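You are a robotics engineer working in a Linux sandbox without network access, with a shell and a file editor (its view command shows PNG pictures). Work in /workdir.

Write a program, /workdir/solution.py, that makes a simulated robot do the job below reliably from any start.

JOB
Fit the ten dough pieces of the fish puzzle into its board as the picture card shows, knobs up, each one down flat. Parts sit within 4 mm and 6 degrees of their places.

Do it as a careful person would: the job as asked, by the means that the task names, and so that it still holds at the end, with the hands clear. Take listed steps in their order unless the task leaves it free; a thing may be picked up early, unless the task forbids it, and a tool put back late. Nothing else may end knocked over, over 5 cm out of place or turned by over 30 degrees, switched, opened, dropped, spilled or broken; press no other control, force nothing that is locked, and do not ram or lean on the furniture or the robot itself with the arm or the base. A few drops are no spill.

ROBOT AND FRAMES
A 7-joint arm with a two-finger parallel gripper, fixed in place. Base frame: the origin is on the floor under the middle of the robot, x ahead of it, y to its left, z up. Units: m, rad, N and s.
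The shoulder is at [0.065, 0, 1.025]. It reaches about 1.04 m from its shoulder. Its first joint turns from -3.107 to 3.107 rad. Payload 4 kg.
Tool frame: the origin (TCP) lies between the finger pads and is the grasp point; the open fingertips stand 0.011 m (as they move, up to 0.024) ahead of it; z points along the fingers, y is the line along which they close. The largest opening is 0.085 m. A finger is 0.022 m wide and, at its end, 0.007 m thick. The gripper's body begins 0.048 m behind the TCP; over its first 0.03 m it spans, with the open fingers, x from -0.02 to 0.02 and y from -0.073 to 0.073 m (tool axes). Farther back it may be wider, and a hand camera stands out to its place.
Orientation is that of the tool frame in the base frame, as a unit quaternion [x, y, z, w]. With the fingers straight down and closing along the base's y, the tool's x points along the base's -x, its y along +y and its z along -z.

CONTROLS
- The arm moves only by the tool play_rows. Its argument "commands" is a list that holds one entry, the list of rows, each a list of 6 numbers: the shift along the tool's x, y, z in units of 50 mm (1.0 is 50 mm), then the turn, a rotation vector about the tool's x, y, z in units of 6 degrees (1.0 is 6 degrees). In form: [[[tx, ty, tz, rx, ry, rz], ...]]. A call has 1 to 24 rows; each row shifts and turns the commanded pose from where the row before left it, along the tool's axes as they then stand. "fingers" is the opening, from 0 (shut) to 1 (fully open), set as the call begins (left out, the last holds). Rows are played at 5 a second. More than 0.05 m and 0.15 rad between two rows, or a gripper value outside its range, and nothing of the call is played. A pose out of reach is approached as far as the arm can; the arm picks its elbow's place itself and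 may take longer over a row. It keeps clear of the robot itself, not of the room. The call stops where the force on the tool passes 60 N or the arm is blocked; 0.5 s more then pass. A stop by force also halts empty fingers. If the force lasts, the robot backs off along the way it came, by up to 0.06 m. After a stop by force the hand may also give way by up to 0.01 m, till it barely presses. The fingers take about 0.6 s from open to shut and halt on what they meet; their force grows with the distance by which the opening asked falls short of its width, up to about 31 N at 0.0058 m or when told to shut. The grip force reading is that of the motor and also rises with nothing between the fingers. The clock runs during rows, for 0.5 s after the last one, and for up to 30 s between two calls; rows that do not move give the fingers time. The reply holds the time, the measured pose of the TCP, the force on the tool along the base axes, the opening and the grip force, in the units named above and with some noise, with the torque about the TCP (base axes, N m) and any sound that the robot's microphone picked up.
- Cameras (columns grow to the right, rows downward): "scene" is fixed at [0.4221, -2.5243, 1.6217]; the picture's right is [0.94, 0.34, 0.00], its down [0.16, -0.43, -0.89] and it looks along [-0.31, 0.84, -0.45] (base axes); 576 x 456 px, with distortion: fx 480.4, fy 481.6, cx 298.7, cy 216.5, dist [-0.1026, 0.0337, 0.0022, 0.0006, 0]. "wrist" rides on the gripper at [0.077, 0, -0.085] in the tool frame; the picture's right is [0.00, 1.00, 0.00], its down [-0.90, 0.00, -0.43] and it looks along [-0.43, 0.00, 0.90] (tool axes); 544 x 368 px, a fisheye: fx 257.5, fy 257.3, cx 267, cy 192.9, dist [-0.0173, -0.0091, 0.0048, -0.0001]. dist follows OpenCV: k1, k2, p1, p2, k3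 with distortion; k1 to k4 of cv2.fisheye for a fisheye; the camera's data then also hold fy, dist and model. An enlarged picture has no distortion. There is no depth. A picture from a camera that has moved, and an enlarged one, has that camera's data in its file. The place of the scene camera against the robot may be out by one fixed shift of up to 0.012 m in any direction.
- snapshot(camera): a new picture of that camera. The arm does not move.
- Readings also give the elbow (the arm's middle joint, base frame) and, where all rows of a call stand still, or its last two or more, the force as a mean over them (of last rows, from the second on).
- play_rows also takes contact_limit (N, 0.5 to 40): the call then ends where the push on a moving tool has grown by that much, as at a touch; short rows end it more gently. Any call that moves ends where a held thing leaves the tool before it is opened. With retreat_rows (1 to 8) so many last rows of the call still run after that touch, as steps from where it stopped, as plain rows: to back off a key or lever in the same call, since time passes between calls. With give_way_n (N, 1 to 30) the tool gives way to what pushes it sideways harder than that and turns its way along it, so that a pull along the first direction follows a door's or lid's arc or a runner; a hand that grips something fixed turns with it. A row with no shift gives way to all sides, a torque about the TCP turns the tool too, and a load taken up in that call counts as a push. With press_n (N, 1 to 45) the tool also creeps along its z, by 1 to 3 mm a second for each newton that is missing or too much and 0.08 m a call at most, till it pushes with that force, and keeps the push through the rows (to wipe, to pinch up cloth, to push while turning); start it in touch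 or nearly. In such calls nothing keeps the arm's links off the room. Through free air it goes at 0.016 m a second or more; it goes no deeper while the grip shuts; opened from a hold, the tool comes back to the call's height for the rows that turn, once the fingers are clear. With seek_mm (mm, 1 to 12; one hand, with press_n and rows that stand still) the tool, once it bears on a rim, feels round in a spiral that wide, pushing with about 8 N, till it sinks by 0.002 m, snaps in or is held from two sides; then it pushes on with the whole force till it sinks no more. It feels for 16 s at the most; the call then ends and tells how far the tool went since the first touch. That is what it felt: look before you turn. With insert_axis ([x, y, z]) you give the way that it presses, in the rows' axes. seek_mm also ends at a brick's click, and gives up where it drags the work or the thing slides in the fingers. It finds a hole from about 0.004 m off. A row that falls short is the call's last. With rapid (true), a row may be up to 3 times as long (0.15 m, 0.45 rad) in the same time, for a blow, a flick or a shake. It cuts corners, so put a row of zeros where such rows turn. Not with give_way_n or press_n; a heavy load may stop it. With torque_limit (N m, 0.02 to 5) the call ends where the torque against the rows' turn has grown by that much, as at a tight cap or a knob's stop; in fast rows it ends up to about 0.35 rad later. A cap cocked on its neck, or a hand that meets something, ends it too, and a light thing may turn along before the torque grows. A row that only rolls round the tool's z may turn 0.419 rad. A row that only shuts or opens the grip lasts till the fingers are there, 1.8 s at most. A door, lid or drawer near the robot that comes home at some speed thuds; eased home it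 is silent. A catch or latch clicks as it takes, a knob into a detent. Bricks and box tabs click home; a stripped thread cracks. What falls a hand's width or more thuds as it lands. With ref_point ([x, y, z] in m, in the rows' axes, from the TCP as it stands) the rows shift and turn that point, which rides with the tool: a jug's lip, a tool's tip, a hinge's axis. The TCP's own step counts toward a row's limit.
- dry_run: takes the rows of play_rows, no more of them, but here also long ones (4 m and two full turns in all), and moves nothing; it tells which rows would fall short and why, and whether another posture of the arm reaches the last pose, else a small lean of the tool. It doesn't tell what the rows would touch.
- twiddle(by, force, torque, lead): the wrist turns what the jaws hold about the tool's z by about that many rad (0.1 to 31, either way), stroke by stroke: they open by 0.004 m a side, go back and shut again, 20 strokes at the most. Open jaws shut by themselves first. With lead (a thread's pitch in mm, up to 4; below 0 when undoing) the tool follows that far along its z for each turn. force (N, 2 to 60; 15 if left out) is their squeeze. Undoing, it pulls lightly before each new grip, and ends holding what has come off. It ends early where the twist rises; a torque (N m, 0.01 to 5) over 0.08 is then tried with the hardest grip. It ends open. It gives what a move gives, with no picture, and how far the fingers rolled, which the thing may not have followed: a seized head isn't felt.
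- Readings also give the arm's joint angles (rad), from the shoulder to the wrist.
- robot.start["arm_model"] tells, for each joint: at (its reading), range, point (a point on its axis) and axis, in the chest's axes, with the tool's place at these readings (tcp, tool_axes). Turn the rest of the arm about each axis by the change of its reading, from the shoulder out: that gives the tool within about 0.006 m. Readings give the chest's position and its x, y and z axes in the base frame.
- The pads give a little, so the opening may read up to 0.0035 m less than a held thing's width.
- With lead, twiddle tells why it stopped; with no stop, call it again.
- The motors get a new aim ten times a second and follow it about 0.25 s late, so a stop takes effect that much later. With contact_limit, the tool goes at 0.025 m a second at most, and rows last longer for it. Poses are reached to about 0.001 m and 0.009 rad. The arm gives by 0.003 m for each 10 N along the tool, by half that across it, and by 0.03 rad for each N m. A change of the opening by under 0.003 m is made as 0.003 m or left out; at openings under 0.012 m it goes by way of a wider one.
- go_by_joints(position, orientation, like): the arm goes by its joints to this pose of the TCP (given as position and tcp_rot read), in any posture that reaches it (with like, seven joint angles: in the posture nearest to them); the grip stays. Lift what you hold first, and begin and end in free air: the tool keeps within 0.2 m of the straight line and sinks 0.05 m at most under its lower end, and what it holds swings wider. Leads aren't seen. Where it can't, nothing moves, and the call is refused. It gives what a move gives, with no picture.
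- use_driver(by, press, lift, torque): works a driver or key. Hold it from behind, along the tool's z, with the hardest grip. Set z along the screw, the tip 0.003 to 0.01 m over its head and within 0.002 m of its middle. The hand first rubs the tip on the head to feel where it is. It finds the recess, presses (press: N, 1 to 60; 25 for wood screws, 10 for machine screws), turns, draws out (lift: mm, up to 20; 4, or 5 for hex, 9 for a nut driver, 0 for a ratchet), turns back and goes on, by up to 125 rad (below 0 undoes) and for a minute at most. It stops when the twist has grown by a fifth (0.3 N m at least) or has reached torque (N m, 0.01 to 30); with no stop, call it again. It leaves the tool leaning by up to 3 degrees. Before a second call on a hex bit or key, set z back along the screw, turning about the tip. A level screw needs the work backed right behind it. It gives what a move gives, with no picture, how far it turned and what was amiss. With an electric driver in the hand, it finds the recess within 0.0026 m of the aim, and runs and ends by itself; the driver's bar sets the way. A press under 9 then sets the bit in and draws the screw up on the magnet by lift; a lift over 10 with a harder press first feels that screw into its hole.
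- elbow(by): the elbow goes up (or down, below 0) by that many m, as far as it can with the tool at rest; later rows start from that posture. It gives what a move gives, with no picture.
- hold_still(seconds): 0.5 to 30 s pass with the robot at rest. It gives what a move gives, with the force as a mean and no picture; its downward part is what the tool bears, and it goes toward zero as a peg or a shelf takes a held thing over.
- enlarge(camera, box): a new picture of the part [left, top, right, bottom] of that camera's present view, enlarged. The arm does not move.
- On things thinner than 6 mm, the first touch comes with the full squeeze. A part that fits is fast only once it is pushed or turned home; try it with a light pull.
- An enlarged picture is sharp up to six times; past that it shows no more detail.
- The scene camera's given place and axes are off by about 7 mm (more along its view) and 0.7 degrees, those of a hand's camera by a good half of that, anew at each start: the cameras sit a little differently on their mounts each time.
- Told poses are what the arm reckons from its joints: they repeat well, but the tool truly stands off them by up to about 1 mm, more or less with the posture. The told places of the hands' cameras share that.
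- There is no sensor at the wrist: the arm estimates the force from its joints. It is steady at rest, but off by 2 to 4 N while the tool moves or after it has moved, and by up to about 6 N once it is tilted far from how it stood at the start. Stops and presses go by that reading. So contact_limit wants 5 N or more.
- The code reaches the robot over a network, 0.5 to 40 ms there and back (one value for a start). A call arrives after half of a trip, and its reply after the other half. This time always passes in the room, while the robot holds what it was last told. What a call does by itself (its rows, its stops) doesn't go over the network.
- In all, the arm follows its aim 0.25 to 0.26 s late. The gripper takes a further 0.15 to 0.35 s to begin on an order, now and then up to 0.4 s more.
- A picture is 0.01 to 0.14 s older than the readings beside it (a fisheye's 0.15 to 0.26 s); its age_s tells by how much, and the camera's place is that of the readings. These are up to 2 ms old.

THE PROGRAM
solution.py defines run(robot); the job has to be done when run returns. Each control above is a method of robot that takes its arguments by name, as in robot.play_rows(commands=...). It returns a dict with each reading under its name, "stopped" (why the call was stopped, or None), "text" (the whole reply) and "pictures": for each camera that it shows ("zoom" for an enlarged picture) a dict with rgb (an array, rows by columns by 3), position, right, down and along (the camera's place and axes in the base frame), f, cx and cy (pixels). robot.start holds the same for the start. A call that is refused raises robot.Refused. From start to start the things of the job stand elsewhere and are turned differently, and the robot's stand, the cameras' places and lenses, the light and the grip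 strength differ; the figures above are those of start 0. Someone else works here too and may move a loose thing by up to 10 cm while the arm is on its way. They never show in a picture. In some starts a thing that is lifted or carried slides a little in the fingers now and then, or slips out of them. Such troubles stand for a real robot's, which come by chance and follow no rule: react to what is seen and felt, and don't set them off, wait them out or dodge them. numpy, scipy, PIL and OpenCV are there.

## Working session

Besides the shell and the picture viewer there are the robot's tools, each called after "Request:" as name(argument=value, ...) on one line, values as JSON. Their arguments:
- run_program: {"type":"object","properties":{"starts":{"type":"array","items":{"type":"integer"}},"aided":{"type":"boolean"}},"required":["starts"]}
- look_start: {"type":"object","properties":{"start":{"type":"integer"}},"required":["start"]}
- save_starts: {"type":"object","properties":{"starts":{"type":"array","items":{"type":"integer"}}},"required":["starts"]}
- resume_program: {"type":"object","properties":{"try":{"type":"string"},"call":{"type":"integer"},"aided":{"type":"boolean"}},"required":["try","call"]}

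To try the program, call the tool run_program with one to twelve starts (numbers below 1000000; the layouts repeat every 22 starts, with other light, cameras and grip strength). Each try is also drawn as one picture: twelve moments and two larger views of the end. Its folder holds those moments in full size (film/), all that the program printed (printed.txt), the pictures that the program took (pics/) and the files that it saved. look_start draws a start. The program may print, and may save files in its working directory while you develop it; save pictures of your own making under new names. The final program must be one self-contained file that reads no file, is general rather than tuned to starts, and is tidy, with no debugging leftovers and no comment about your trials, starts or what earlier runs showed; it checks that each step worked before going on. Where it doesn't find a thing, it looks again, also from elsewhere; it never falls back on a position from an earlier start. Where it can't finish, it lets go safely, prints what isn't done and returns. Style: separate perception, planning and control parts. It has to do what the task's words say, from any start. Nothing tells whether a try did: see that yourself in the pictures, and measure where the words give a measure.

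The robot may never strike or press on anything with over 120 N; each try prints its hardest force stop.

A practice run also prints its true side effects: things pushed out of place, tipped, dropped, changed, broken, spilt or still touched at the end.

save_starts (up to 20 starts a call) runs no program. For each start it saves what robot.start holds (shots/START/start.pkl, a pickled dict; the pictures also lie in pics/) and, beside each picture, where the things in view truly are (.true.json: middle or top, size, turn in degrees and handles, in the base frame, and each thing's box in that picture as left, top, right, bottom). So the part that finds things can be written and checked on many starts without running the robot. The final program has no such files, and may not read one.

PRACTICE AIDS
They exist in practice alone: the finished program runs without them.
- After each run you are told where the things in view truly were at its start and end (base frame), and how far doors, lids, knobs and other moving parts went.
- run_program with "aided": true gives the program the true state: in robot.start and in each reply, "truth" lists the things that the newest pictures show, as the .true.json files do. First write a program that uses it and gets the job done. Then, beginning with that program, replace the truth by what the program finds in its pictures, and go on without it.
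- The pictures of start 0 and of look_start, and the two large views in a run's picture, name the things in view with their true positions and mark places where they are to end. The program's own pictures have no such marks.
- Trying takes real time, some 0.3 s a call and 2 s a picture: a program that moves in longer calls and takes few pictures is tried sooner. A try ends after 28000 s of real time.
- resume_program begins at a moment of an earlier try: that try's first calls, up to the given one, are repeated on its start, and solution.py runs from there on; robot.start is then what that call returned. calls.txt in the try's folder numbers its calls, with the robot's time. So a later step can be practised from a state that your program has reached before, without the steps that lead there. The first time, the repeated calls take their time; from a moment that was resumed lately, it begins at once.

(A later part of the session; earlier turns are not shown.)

Request:
run_program(starts=[136,137,138,139,140,141,142,143,144,145,146,147])

```text
start 136: the program ran to its end; ended at 514 s after 473 calls; force stops 0; side effects: none; picture: runs/093_start136/film.png
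truly, at the start (base frame, m): puzzle board middle [0.527, 0.379, 0.738], turned -49.0 degrees; puzzle piece middle [0.737, 0.216, 0.747], turned -64.0 degrees; puzzle piece middle [0.338, 0.282, 0.747], turned 103.0 degrees; puzzle piece middle [0.53, 0.07, 0.747], turned -162.0 degrees; puzzle piece middle [0.371, 0.67, 0.747], turned 55.0 degrees; puzzle piece middle [0.444, 0.168, 0.747], turned -35.0 degrees; puzzle piece middle [0.359, 0.532, 0.747], turned 140.0 degrees; puzzle piece middle [0.667, 0.021, 0.747], turned 113.0 degrees; puzzle piece middle [0.284, 0.565, 0.747], turned -37.0 degrees; puzzle piece middle [0.583, 0.134, 0.747], turned 147.0 degrees; puzzle piece middle [0.248, 0.437, 0.747], turned 35.0 degrees
truly, at the end (base frame, m): puzzle board middle [0.527, 0.379, 0.738], turned -49.0 degrees; puzzle piece middle [0.466, 0.45, 0.755], turned -49.0 degrees; puzzle piece middle [0.521, 0.431, 0.755], turned -49.0 degrees; puzzle piece middle [0.48, 0.395, 0.755], turned -49.0 degrees; puzzle piece middle [0.553, 0.392, 0.755], turned -49.0 degrees; puzzle piece middle [0.513, 0.357, 0.755], turned -49.0 degrees; puzzle piece middle [0.561, 0.342, 0.755], turned -49.0 degrees; puzzle piece middle [0.613, 0.322, 0.755], turned -49.0 degrees; puzzle piece middle [0.569, 0.287, 0.755], turned -49.0 degrees; puzzle piece middle [0.591, 0.416, 0.755], turned -49.0 degrees; puzzle piece middle [0.481, 0.329, 0.755], turned -50.0 degrees; picture card middle [0.7, 0.582, 0.858], turned -49.0 degrees
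truly, parts that move: mini oven door turns from 0 (shut) to 88 (open) degrees: -0 at the start, -0 to -0 on the way, -0 at the end
All ten pieces are down flat in their places.

start 137: the program ran to its end; ended at 496 s after 494 calls; force stops 0; side effects: none; picture: runs/093_start137/film.png
truly, at the start (base frame, m): puzzle board middle [0.41, 0.431, 0.738], turned -39.0 degrees; puzzle piece middle [0.687, 0.291, 0.747], turned 32.0 degrees; puzzle piece middle [0.256, 0.311, 0.747], turned -154.0 degrees; puzzle piece middle [0.618, 0.132, 0.747], turned 147.0 degrees; puzzle piece middle [0.221, 0.674, 0.747], turned 41.0 degrees; puzzle piece middle [0.466, 0.073, 0.747], turned -111.0 degrees; puzzle piece middle [0.233, 0.548, 0.747], turned -53.0 degrees; puzzle piece middle [0.522, 0.186, 0.747], turned -25.0 degrees; puzzle piece middle [0.165, 0.42, 0.747], turned -148.0 degrees; puzzle piece middle [0.34, 0.227, 0.747], turned -60.0 degrees; puzzle piece middle [0.035, 0.512, 0.747], turned -44.0 degrees
truly, at the end (base frame, m): puzzle board middle [0.41, 0.431, 0.738], turned -39.0 degrees; puzzle piece middle [0.337, 0.491, 0.755], turned -40.0 degrees; puzzle piece middle [0.395, 0.481, 0.755], turned -39.0 degrees; puzzle piece middle [0.361, 0.438, 0.755], turned -39.0 degrees; puzzle piece middle [0.433, 0.448, 0.755], turned -39.0 degrees; puzzle piece middle [0.399, 0.407, 0.755], turned -39.0 degrees; puzzle piece middle [0.45, 0.401, 0.755], turned -40.0 degrees; puzzle piece middle [0.503, 0.389, 0.755], turned -40.0 degrees; puzzle piece middle [0.467, 0.348, 0.755], turned -38.0 degrees; puzzle piece middle [0.466, 0.478, 0.755], turned -40.0 degrees; puzzle piece middle [0.373, 0.373, 0.755], turned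 -39.0 degrees; picture card middle [0.622, 0.603, 0.858], turned -40.0 degrees
truly, parts that move: mini oven door turns from 0 (shut) to 88 (open) degrees: -0 at the start, -0 to -0 on the way, -0 at the end; top drawer slides from 0 (shut) to 475 (open) mm: 0 at the start, 0 to 0 on the way, 0 at the end
All ten pieces are down flat in their places.

start 138: the program ran to its end; ended at 664 s after 596 calls; force stops 0; side effects: none; picture: runs/093_start138/film.png
truly, at the start (base frame, m): puzzle board middle [0.491, 0.424, 0.738], turned -43.0 degrees; puzzle piece middle [0.616, 0.219, 0.747], turned 117.0 degrees; puzzle piece middle [0.325, 0.316, 0.747], turned -142.0 degrees; puzzle piece middle [0.576, 0.034, 0.747], turned 97.0 degrees; puzzle piece middle [0.391, 0.656, 0.747], turned 138.0 degrees; puzzle piece middle [0.431, 0.216, 0.747], turned 147.0 degrees; puzzle piece middle [0.276, 0.626, 0.747], turned 180.0 degrees; puzzle piece middle [0.472, 0.132, 0.747], turned 71.0 degrees; puzzle piece middle [0.247, 0.258, 0.747], turned 17.0 degrees; puzzle piece middle [0.659, 0.125, 0.747], turned 124.0 degrees; puzzle piece middle [0.212, 0.434, 0.747], turned -30.0 degrees
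truly, at the end (base frame, m): puzzle board middle [0.491, 0.424, 0.738], turned -43.0 degrees; puzzle piece middle [0.423, 0.489, 0.755], turned -43.0 degrees; puzzle piece middle [0.481, 0.475, 0.755], turned -43.0 degrees; puzzle piece middle [0.443, 0.435, 0.755], turned -45.0 degrees; puzzle piece middle [0.514, 0.441, 0.755], turned -43.0 degrees; puzzle piece middle [0.479, 0.401, 0.755], turned -43.0 degrees; puzzle piece middle [0.528, 0.391, 0.755], turned -44.0 degrees; puzzle piece middle [0.582, 0.376, 0.755], turned -45.0 degrees; puzzle piece middle [0.542, 0.337, 0.755], turned -42.0 degrees; puzzle piece middle [0.55, 0.468, 0.755], turned -43.0 degrees; puzzle piece middle [0.45, 0.368, 0.755], turned -42.0 degrees; picture card middle [0.691, 0.585, 0.858], turned -37.0 degrees
truly, parts that move: mini oven door turns from 0 (shut) to 88 (open) degrees: -0 at the start, -0 to -0 on the way, -0 at the end
The purple upper tail: the grip is too weak.
The red upper front: the grip is too weak.
The pink lower middle: it has slid in the fingers.
All ten pieces are down flat in their places.

start 139: the program ran to its end; ended at 546 s after 527 calls; force stops 0; side effects: none; picture: runs/093_start139/film.png
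truly, at the start (base frame, m): puzzle board middle [0.517, 0.386, 0.738], turned -45.0 degrees; puzzle piece middle [0.773, 0.268, 0.747], turned 106.0 degrees; puzzle piece middle [0.407, 0.206, 0.747], turned -114.0 degrees; puzzle piece middle [0.558, 0.067, 0.747], turned 64.0 degrees; puzzle piece middle [0.466, 0.628, 0.747], turned 42.0 degrees; puzzle piece middle [0.663, 0.134, 0.747], turned 6.0 degrees; puzzle piece middle [0.288, 0.542, 0.747], turned -48.0 degrees; puzzle piece middle [0.779, 0.127, 0.747], turned 138.0 degrees; puzzle piece middle [0.237, 0.459, 0.747], turned 35.0 degrees; puzzle piece middle [0.477, 0.102, 0.747], turned 34.0 degrees; puzzle piece middle [0.347, 0.646, 0.747], turned -86.0 degrees
truly, at the end (base frame, m): puzzle board middle [0.517, 0.386, 0.738], turned -45.0 degrees; puzzle piece middle [0.451, 0.453, 0.755], turned -45.0 degrees; puzzle piece middle [0.508, 0.438, 0.755], turned -45.0 degrees; puzzle piece middle [0.469, 0.399, 0.755], turned -45.0 degrees; puzzle piece middle [0.542, 0.401, 0.755], turned -45.0 degrees; puzzle piece middle [0.504, 0.364, 0.755], turned -45.0 degrees; puzzle piece middle [0.554, 0.352, 0.755], turned -45.0 degrees; puzzle piece middle [0.605, 0.334, 0.755], turned -45.0 degrees; puzzle piece middle [0.565, 0.298, 0.755], turned -45.0 degrees; puzzle piece middle [0.578, 0.427, 0.755], turned -45.0 degrees; puzzle piece middle [0.474, 0.332, 0.755], turned -45.0 degrees; picture card middle [0.744, 0.537, 0.858], turned -44.0 degrees
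truly, parts that move: top drawer slides from 0 (shut) to 475 (open) mm: 0 at the start, 0 to 0 on the way, 0 at the end; mini oven door turns from 0 (shut) to 88 (open) degrees: -0 at the start, -0 to -0 on the way, -0 at the end; second drawer slides from 0 (shut) to 475 (open) mm: 0 at the start, 0 to 0 on the way, 0 at the end
The purple upper tail: the grip is too weak.
The yellow head: a move was cut short (stopped in row 5: the held thing left the tool; the commanded pose is now the measured one).
All ten pieces are down flat in their places.

start 140: the program ran to its end; ended at 1467 s after 1230 calls; force stops 0; side effects: none; picture: runs/093_start140/film.png
truly, at the start (base frame, m): puzzle board middle [0.504, 0.394, 0.738], turned -48.0 degrees; puzzle piece middle [0.769, 0.308, 0.747], turned -122.0 degrees; puzzle piece middle [0.347, 0.291, 0.747], turned -165.0 degrees; puzzle piece middle [0.665, 0.04, 0.747], turned 44.0 degrees; puzzle piece middle [0.434, 0.704, 0.747], turned 154.0 degrees; puzzle piece middle [0.408, 0.183, 0.747], turned 102.0 degrees; puzzle piece middle [0.224, 0.508, 0.747], turned -62.0 degrees; puzzle piece middle [0.492, 0.119, 0.747], turned 171.0 degrees; puzzle piece middle [0.239, 0.349, 0.747], turned -14.0 degrees; puzzle piece middle [0.692, 0.226, 0.747], turned 180.0 degrees; puzzle piece middle [0.347, 0.556, 0.747], turned -110.0 degrees
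truly, at the end (base frame, m): puzzle board middle [0.504, 0.394, 0.738], turned -48.0 degrees; puzzle piece middle [0.442, 0.465, 0.755], turned -48.0 degrees; puzzle piece middle [0.497, 0.446, 0.755], turned -47.0 degrees; puzzle piece middle [0.455, 0.41, 0.755], turned -48.0 degrees; puzzle piece middle [0.53, 0.406, 0.755], turned -47.0 degrees; puzzle piece middle [0.482, 0.37, 0.759], turned -28.0 degrees; puzzle piece middle [0.539, 0.357, 0.755], turned -47.0 degrees; puzzle piece middle [0.59, 0.338, 0.755], turned -48.0 degrees; puzzle piece middle [0.547, 0.303, 0.755], turned -49.0 degrees; puzzle piece middle [0.567, 0.432, 0.755], turned -48.0 degrees; puzzle piece middle [0.458, 0.342, 0.755], turned -48.0 degrees; picture card middle [0.773, 0.54, 0.858], turned -45.0 degrees
truly, parts that move: mini oven door turns from 0 (shut) to 88 (open) degrees: -0 at the start, -0 to -0 on the way, -0 at the end
The pink lower middle: the grip is too weak.
The pink lower middle: the grip is too weak.
The pink lower middle: a move was cut short (stopped in row 7: the held thing left the tool; the commanded pose is now the measured one).
While recovering, a move was cut short (stopped in row 1: the held thing left the tool; the commanded pose is now the measured one).
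The pink lower middle: a move was cut short (stopped in row 7: the force on the tool changed by as much as was asked; the commanded pose now lies on the row's line, as far along as the tool got).
The pink lower middle: a move was cut short (stopped in row 7: the force on the tool changed by as much as was asked; the commanded pose now lies on the row's line, as far along as the tool got).
The pink lower middle: a move was cut short (stopped in row 5: the force on the tool changed by as much as was asked; the commanded pose now lies on the row's line, as far along as the tool got).
The pink lower middle: a move was cut short (stopped in row 4: the force on the tool changed by as much as was asked; the commanded pose now lies on the row's line, as far along as the tool got).
The pink lower middle: a move was cut short (stopped in row 4: the force on the tool changed by as much as was asked; the commanded pose now lies on the row's line, as far along as the tool got).
The pink lower middle: a move was cut short (stopped in row 5: the force on the tool changed by as much as was asked; the commanded pose now lies on the row's line, as far along as the tool got).
The pink lower middle: a move was cut short (stopped in row 4: the force on the tool changed by as much as was asked; the commanded pose now lies on the row's line, as far along as the tool got).
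The pink lower middle: a move was cut short (stopped in row 4: the force on the tool changed by as much as was asked; the commanded pose now lies on the row's line, as far along as the tool got).
The pink lower middle: a move was cut short (stopped in row 5: the force on the tool changed by as much as was asked; the commanded pose now lies on the row's line, as far along as the tool got).
Not in place: pink lower middle.

start 141: the program ran to its end; ended at 491 s after 475 calls; force stops 0; side effects: none; picture: runs/093_start141/film.png
truly, at the start (base frame, m): puzzle board middle [0.407, 0.435, 0.738], turned -41.0 degrees; puzzle piece middle [0.655, 0.313, 0.747], turned -98.0 degrees; puzzle piece middle [0.145, 0.508, 0.747], turned -28.0 degrees; puzzle piece middle [0.467, 0.195, 0.747], turned -68.0 degrees; puzzle piece middle [0.299, 0.721, 0.747], turned -36.0 degrees; puzzle piece middle [0.34, 0.235, 0.747], turned -147.0 degrees; puzzle piece middle [0.093, 0.63, 0.747], turned 110.0 degrees; puzzle piece middle [0.48, 0.073, 0.747], turned 112.0 degrees; puzzle piece middle [0.136, 0.384, 0.747], turned -103.0 degrees; puzzle piece middle [0.559, 0.142, 0.747], turned 32.0 degrees; puzzle piece middle [0.087, 0.453, 0.747], turned 44.0 degrees; picture card middle [0.595, 0.618, 0.858], turned -40.0 degrees
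truly, at the end (base frame, m): puzzle board middle [0.407, 0.435, 0.738], turned -41.0 degrees; puzzle piece middle [0.337, 0.497, 0.755], turned -41.0 degrees; puzzle piece middle [0.394, 0.485, 0.755], turned -41.0 degrees; puzzle piece middle [0.358, 0.444, 0.755], turned -41.0 degrees; puzzle piece middle [0.431, 0.452, 0.755], turned -40.0 degrees; puzzle piece middle [0.396, 0.412, 0.755], turned -41.0 degrees; puzzle piece middle [0.446, 0.403, 0.755], turned -40.0 degrees; puzzle piece middle [0.5, 0.39, 0.755], turned -40.0 degrees; puzzle piece middle [0.462, 0.351, 0.755], turned -41.0 degrees; puzzle piece middle [0.465, 0.48, 0.755], turned -42.0 degrees; puzzle piece middle [0.368, 0.378, 0.755], turned -41.0 degrees; picture card middle [0.595, 0.618, 0.858], turned -40.0 degrees
All ten pieces are down flat in their places.

start 142: the program ran to its end; ended at 633 s after 590 calls; force stops 0; side effects: none; picture: runs/093_start142/film.png
truly, at the start (base frame, m): puzzle board middle [0.558, 0.403, 0.738], turned -46.0 degrees; puzzle piece middle [0.318, 0.487, 0.747], turned 147.0 degrees; puzzle piece middle [0.545, 0.143, 0.747], turned 26.0 degrees; puzzle piece middle [0.35, 0.685, 0.747], turned 69.0 degrees; puzzle piece middle [0.441, 0.239, 0.747], turned -15.0 degrees; puzzle piece middle [0.292, 0.313, 0.747], turned -71.0 degrees; puzzle piece middle [0.721, 0.245, 0.747], turned 56.0 degrees; puzzle piece middle [0.238, 0.561, 0.747], turned 172.0 degrees; puzzle piece middle [0.643, 0.107, 0.747], turned -107.0 degrees; puzzle piece middle [0.392, 0.59, 0.747], turned -26.0 degrees
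truly, at the end (base frame, m): puzzle board middle [0.558, 0.403, 0.738], turned -46.0 degrees; puzzle piece middle [0.494, 0.471, 0.755], turned -46.0 degrees; puzzle piece middle [0.55, 0.455, 0.755], turned -46.0 degrees; puzzle piece middle [0.51, 0.416, 0.755], turned -46.0 degrees; puzzle piece middle [0.583, 0.418, 0.755], turned -45.0 degrees; puzzle piece middle [0.545, 0.381, 0.755], turned -46.0 degrees; puzzle piece middle [0.594, 0.369, 0.755], turned -46.0 degrees; puzzle piece middle [0.645, 0.35, 0.755], turned -46.0 degrees; puzzle piece middle [0.603, 0.314, 0.755], turned -47.0 degrees; puzzle piece middle [0.619, 0.442, 0.755], turned -46.0 degrees; puzzle piece middle [0.514, 0.35, 0.755], turned -46.0 degrees; picture card middle [0.661, 0.644, 0.858], turned -40.0 degrees
The blue top fin: a move was cut short (stopped in row 5: the held thing left the tool; the commanded pose is now the measured one).
The orange upper middle: a move was cut short (stopped in row 5: the held thing left the tool; the commanded pose is now the measured one).
The orange upper middle: it has slid in the fingers.
The pink lower middle: the grip is too weak.
The orange lower tail: it is not where it was.
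All ten pieces are down flat in their places.

start 143: the program ran to its end; ended at 548 s after 528 calls; force stops 0; side effects: none; picture: runs/093_start143/film.png
truly, at the start (base frame, m): puzzle board middle [0.561, 0.472, 0.738], turned -40.0 degrees; puzzle piece middle [0.682, 0.207, 0.747], turned 29.0 degrees; puzzle piece middle [0.299, 0.539, 0.747], turned -21.0 degrees; puzzle piece middle [0.566, 0.182, 0.747], turned 17.0 degrees; puzzle piece middle [0.428, 0.662, 0.747], turned -73.0 degrees; puzzle piece middle [0.445, 0.305, 0.747], turned -9.0 degrees; puzzle piece middle [0.183, 0.555, 0.747], turned 154.0 degrees; puzzle piece middle [0.831, 0.321, 0.747], turned -136.0 degrees; puzzle piece middle [0.339, 0.383, 0.747], turned -38.0 degrees; puzzle piece middle [0.623, 0.084, 0.747], turned 158.0 degrees; puzzle piece middle [0.234, 0.472, 0.747], turned 7.0 degrees
truly, at the end (base frame, m): puzzle board middle [0.561, 0.472, 0.738], turned -40.0 degrees; puzzle piece middle [0.49, 0.533, 0.755], turned -40.0 degrees; puzzle piece middle [0.548, 0.523, 0.755], turned -41.0 degrees; puzzle piece middle [0.512, 0.481, 0.755], turned -40.0 degrees; puzzle piece middle [0.585, 0.488, 0.755], turned -40.0 degrees; puzzle piece middle [0.551, 0.448, 0.755], turned -39.0 degrees; puzzle piece middle [0.6, 0.44, 0.755], turned -40.0 degrees; puzzle piece middle [0.653, 0.427, 0.755], turned -41.0 degrees; puzzle piece middle [0.616, 0.387, 0.755], turned -41.0 degrees; puzzle piece middle [0.618, 0.518, 0.755], turned -41.0 degrees; puzzle piece middle [0.522, 0.415, 0.755], turned -40.0 degrees; picture card middle [0.745, 0.658, 0.858], turned -50.0 degrees
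The blue lower front: it catches on an edge.
All ten pieces are down flat in their places.

start 144: the program ran to its end; ended at 541 s after 485 calls; force stops 0; side effects: none; picture: runs/093_start144/film.png
truly, at the start (base frame, m): puzzle board middle [0.627, 0.392, 0.738], turned -44.0 degrees; puzzle piece middle [0.864, 0.272, 0.747], turned -149.0 degrees; puzzle piece middle [0.444, 0.261, 0.747], turned 114.0 degrees; puzzle piece middle [0.676, 0.067, 0.747], turned 102.0 degrees; puzzle piece middle [0.446, 0.607, 0.747], turned 106.0 degrees; puzzle piece middle [0.542, 0.208, 0.747], turned -107.0 degrees; puzzle piece middle [0.321, 0.541, 0.747], turned 40.0 degrees; puzzle piece middle [0.759, 0.224, 0.747], turned -174.0 degrees; puzzle piece middle [0.417, 0.487, 0.747], turned -102.0 degrees; puzzle piece middle [0.836, 0.143, 0.747], turned 67.0 degrees; puzzle piece middle [0.217, 0.514, 0.747], turned 94.0 degrees
truly, at the end (base frame, m): puzzle board middle [0.627, 0.392, 0.738], turned -44.0 degrees; puzzle piece middle [0.56, 0.458, 0.755], turned -45.0 degrees; puzzle piece middle [0.617, 0.443, 0.755], turned -44.0 degrees; puzzle piece middle [0.579, 0.404, 0.755], turned -44.0 degrees; puzzle piece middle [0.651, 0.407, 0.755], turned -44.0 degrees; puzzle piece middle [0.614, 0.369, 0.755], turned -44.0 degrees; puzzle piece middle [0.663, 0.358, 0.755], turned -45.0 degrees; puzzle piece middle [0.716, 0.341, 0.755], turned -45.0 degrees; puzzle piece middle [0.676, 0.304, 0.755], turned -44.0 degrees; puzzle piece middle [0.686, 0.433, 0.755], turned -44.0 degrees; puzzle piece middle [0.585, 0.337, 0.755], turned -44.0 degrees; picture card middle [0.811, 0.584, 0.858], turned -31.0 degrees
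truly, parts that move: mini oven door turns from 0 (shut) to 88 (open) degrees: -0 at the start, -0 to -0 on the way, -0 at the end; top drawer slides from 0 (shut) to 475 (open) mm: 0 at the start, 0 to 0 on the way, 0 at the end
All ten pieces are down flat in their places.

start 145: the program ran to its end; ended at 679 s after 608 calls; force stops 0; side effects: none; picture: runs/093_start145/film.png
truly, at the start (base frame, m): puzzle board middle [0.59, 0.47, 0.738], turned -43.0 degrees; puzzle piece middle [0.852, 0.279, 0.747], turned 132.0 degrees; puzzle piece middle [0.38, 0.405, 0.747], turned 163.0 degrees; puzzle piece middle [0.666, 0.132, 0.747], turned -113.0 degrees; puzzle piece middle [0.456, 0.729, 0.747], turned 34.0 degrees; puzzle piece middle [0.501, 0.222, 0.747], turned 132.0 degrees; puzzle piece middle [0.375, 0.627, 0.747], turned 48.0 degrees; puzzle piece middle [0.691, 0.28, 0.747], turned 115.0 degrees; puzzle piece middle [0.267, 0.473, 0.747], turned -94.0 degrees; puzzle piece middle [0.756, 0.208, 0.747], turned -29.0 degrees; puzzle piece middle [0.338, 0.536, 0.747], turned -178.0 degrees
truly, at the end (base frame, m): puzzle board middle [0.59, 0.47, 0.738], turned -43.0 degrees; puzzle piece middle [0.522, 0.534, 0.755], turned -43.0 degrees; puzzle piece middle [0.579, 0.52, 0.755], turned -43.0 degrees; puzzle piece middle [0.541, 0.48, 0.755], turned -43.0 degrees; puzzle piece middle [0.614, 0.485, 0.755], turned -43.0 degrees; puzzle piece middle [0.578, 0.446, 0.755], turned -42.0 degrees; puzzle piece middle [0.628, 0.436, 0.755], turned -43.0 degrees; puzzle piece middle [0.68, 0.421, 0.755], turned -43.0 degrees; puzzle piece middle [0.641, 0.383, 0.755], turned -43.0 degrees; puzzle piece middle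 [0.648, 0.513, 0.755], turned -43.0 degrees; puzzle piece middle [0.549, 0.414, 0.755], turned -43.0 degrees; picture card middle [0.846, 0.594, 0.858], turned -46.0 degrees
The pink lower middle: the grip is too weak.
The pink lower middle: it has slid in the fingers.
All ten pieces are down flat in their places.

start 146: the program ran to its end; ended at 572 s after 530 calls; force stops 0; side effects: none; picture: runs/093_start146/film.png
truly, at the start (base frame, m): puzzle board middle [0.426, 0.437, 0.738], turned -44.0 degrees; puzzle piece middle [0.613, 0.317, 0.747], turned -58.0 degrees; puzzle piece middle [0.186, 0.349, 0.747], turned -162.0 degrees; puzzle piece middle [0.419, 0.145, 0.747], turned -110.0 degrees; puzzle piece middle [0.317, 0.67, 0.747], turned -71.0 degrees; puzzle piece middle [0.314, 0.27, 0.747], turned 62.0 degrees; puzzle piece middle [0.143, 0.492, 0.747], turned -107.0 degrees; puzzle piece middle [0.06, 0.436, 0.747], turned 87.0 degrees; puzzle piece middle [0.543, 0.133, 0.747], turned 125.0 degrees; puzzle piece middle [0.158, 0.649, 0.747], turned 32.0 degrees; picture card middle [0.647, 0.556, 0.858], turned -43.0 degrees
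truly, at the end (base frame, m): puzzle board middle [0.426, 0.437, 0.738], turned -44.0 degrees; puzzle piece middle [0.359, 0.503, 0.755], turned -44.0 degrees; puzzle piece middle [0.416, 0.488, 0.755], turned -43.0 degrees; puzzle piece middle [0.379, 0.449, 0.755], turned -43.0 degrees; puzzle piece middle [0.451, 0.452, 0.755], turned -44.0 degrees; puzzle piece middle [0.414, 0.414, 0.755], turned -43.0 degrees; puzzle piece middle [0.463, 0.403, 0.755], turned -44.0 degrees; puzzle piece middle [0.516, 0.387, 0.755], turned -44.0 degrees; puzzle piece middle [0.475, 0.349, 0.755], turned -44.0 degrees; puzzle piece middle [0.486, 0.479, 0.755], turned -44.0 degrees; puzzle piece middle [0.383, 0.383, 0.755], turned -44.0 degrees; picture card middle [0.647, 0.556, 0.858], turned -43.0 degrees
The blue top fin: a move was cut short (stopped in row 9: the held thing left the tool; the commanded pose is now the measured one).
The blue top fin: a move was cut short (stopped in row 5: the held thing left the tool; the commanded pose is now the measured one).
All ten pieces are down flat in their places.

start 147: the program ran to its end; ended at 648 s after 614 calls; force stops 0; side effects: none; picture: runs/093_start147/film.png
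truly, at the start (base frame, m): puzzle board middle [0.547, 0.476, 0.738], turned -48.0 degrees; puzzle piece middle [0.752, 0.319, 0.747], turned -126.0 degrees; puzzle piece middle [0.358, 0.381, 0.747], turned 99.0 degrees; puzzle piece middle [0.467, 0.242, 0.747], turned 141.0 degrees; puzzle piece middle [0.336, 0.612, 0.747], turned 92.0 degrees; puzzle piece middle [0.618, 0.217, 0.747], turned -18.0 degrees; puzzle piece middle [0.148, 0.459, 0.747], turned 40.0 degrees; puzzle piece middle [0.737, 0.187, 0.747], turned -15.0 degrees; puzzle piece middle [0.257, 0.532, 0.747], turned 23.0 degrees; puzzle piece middle [0.611, 0.081, 0.747], turned 17.0 degrees; puzzle piece middle [0.185, 0.656, 0.747], turned -78.0 degrees
truly, at the end (base frame, m): puzzle board middle [0.547, 0.476, 0.738], turned -48.0 degrees; puzzle piece middle [0.485, 0.547, 0.755], turned -48.0 degrees; puzzle piece middle [0.54, 0.528, 0.755], turned -48.0 degrees; puzzle piece middle [0.5, 0.492, 0.755], turned -48.0 degrees; puzzle piece middle [0.572, 0.489, 0.755], turned -48.0 degrees; puzzle piece middle [0.532, 0.454, 0.755], turned -48.0 degrees; puzzle piece middle [0.582, 0.44, 0.755], turned -48.0 degrees; puzzle piece middle [0.633, 0.419, 0.755], turned -47.0 degrees; puzzle piece middle [0.59, 0.384, 0.755], turned -48.0 degrees; puzzle piece middle [0.61, 0.513, 0.755], turned -49.0 degrees; puzzle piece middle [0.501, 0.425, 0.755], turned -48.0 degrees; picture card middle [0.668, 0.69, 0.858], turned -46.0 degrees
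truly, parts that move: mini oven door turns from 0 (shut) to 88 (open) degrees: -0 at the start, -0 to -0 on the way, -0 at the end; top drawer slides from 0 (shut) to 475 (open) mm: 0 at the start, 0 to 0 on the way, 0 at the end
The yellow head: a move was cut short (stopped in row 5: the held thing left the tool; the commanded pose is now the measured one).
The orange lower tail: a move was cut short (stopped in row 5: the held thing left the tool; the commanded pose is now the measured one).
The orange lower tail: a move was cut short (the held thing left the tool; the commanded pose is now the measured one).
The red upper front: a move was cut short (stopped in row 5: the held thing left the tool; the commanded pose is now the measured one).
The red upper front: it is not where it was.
The red belly fin: a move was cut short (stopped in row 8: the held thing left the tool; the commanded pose is now the measured one).
The purple upper tail: it is not where it was.
All ten pieces are down flat in their places.
```

```bash
cd /workdir && cmp solution.py dev/final_093.py && echo same && ls runs/093_start140 && ls runs/093_start140/pics | wc -l && cat runs/093_start140/printed.txt | tail -20 && wc -l src/*.py
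```

```text
same
calls.txt
film
film.png
pics
printed.txt
solution.py
460
The pink lower middle: the grip is too weak.
The pink lower middle: the grip is too weak.
The pink lower middle: a move was cut short (stopped in row 7: the held thing left the tool; the commanded pose is now the measured one).
While recovering, a move was cut short (stopped in row 1: the held thing left the tool; the commanded pose is now the measured one).
The pink lower middle: a move was cut short (stopped in row 7: the force on the tool changed by as much as was asked; the commanded pose now lies on the row's line, as far along as the tool got).
The pink lower middle: a move was cut short (stopped in row 7: the force on the tool changed by as much as was asked; the commanded pose now lies on the row's line, as far along as the tool got).
The pink lower middle: a move was cut short (stopped in row 5: the force on the tool changed by as much as was asked; the commanded pose now lies on the row's line, as far along as the tool got).
The pink lower middle: a move was cut short (stopped in row 4: the force on the tool changed by as much as was asked; the commanded pose now lies on the row's line, as far along as the tool got).
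The pink lower middle: a move was cut short (stopped in row 4: the force on the tool changed by as much as was asked; the commanded pose now lies on the row's line, as far along as the tool got).
The pink lower middle: a move was cut short (stopped in row 5: the force on the tool changed by as much as was asked; the commanded pose now lies on the row's line, as far along as the tool got).
The pink lower middle: a move was cut short (stopped in row 4: the force on the tool changed by as much as was asked; the commanded pose now lies on the row's line, as far along as the tool got).
The pink lower middle: a move was cut short (stopped in row 4: the force on the tool changed by as much as was asked; the commanded pose now lies on the row's line, as far along as the tool got).
The pink lower middle: a move was cut short (stopped in row 5: the force on the tool changed by as much as was asked; the commanded pose now lies on the row's line, as far along as the tool got).
Not in place: pink lower middle.
   271 src/a_model.py
   317 src/b1_view.py
   155 src/b2_chart.py
   310 src/b3_scene.py
   405 src/c_planning.py
   565 src/d_control.py
    34 src/z_dev.py
  2057 total
```

View /workdir/runs/093_start140/film.png

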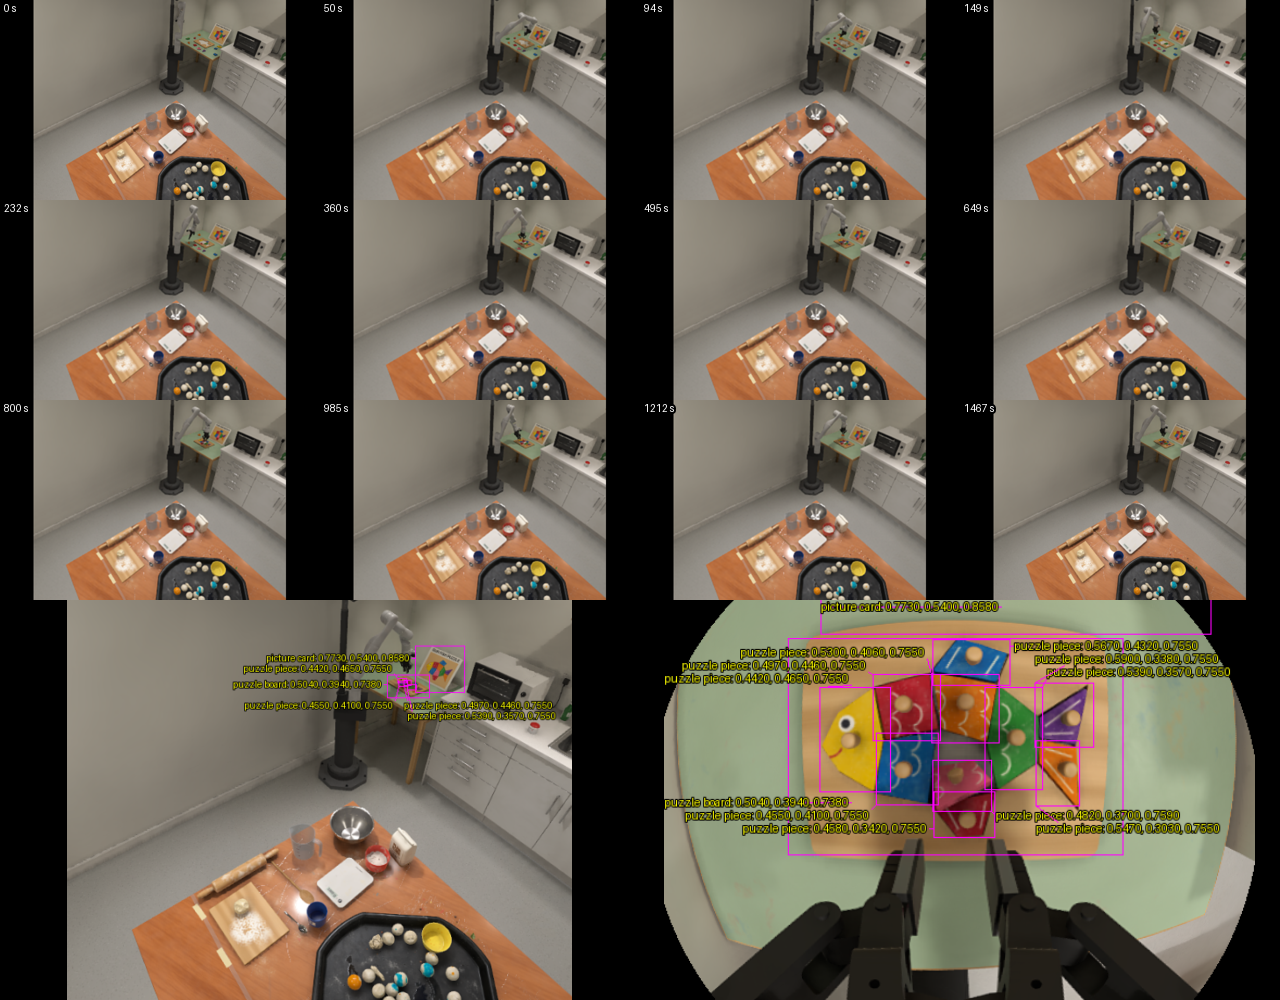

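```bash
cd /workdir && ls runs/093_start140/pics | tail -12 && tail -45 runs/093_start140/calls.txt | cut -c1-170
```

```text
928_zoom.json
928_zoom.png
954_wrist.json
954_wrist.png
958_zoom.json
958_zoom.png
965_zoom.json
965_zoom.png
979_zoom.json
979_zoom.png
999_zoom.json
999_zoom.png
1186 1419.0 s play_rows
1187 1420.1 s elbow
1188 1420.8 s go_by_joints
1189 1421.7 s play_rows
1190 1421.7 s snapshot
1191 1423.0 s play_rows
1192 1423.7 s go_by_joints
1193 1424.6 s play_rows
1194 1424.6 s enlarge
1195 1426.1 s play_rows
1196 1427.1 s elbow
1197 1427.8 s play_rows
1198 1428.5 s go_by_joints
1199 1429.4 s play_rows
1200 1429.4 s enlarge
1201 1436.6 s play_rows
1202 1439.3 s play_rows
1203 1440.8 s play_rows
1204 1442.3 s play_rows
1205 1443.8 s play_rows
1206 1445.3 s elbow
1207 1446.8 s play_rows
1208 1448.5 s play_rows
1209 1451.7 s elbow
1210 1452.4 s play_rows
1211 1453.1 s go_by_joints
1212 1454.0 s play_rows
1213 1454.0 s enlarge
1214 1458.2 s play_rows
1215 1460.0 s play_rows
1216 1461.8 s elbow
1217 1463.1 s play_rows
1218 1464.4 s play_rows
1219 1465.1 s go_by_joints
1220 1466.0 s play_rows
1221 1466.0 s enlarge
1222 1466.2 s enlarge
1223 1466.2 s enlarge
1224 1466.3 s enlarge
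1225 1466.3 s enlarge
1226 1466.4 s enlarge
1227 1466.4 s enlarge
1228 1466.5 s enlarge
1229 1466.5 s enlarge
1230 1466.6 s enlarge
```

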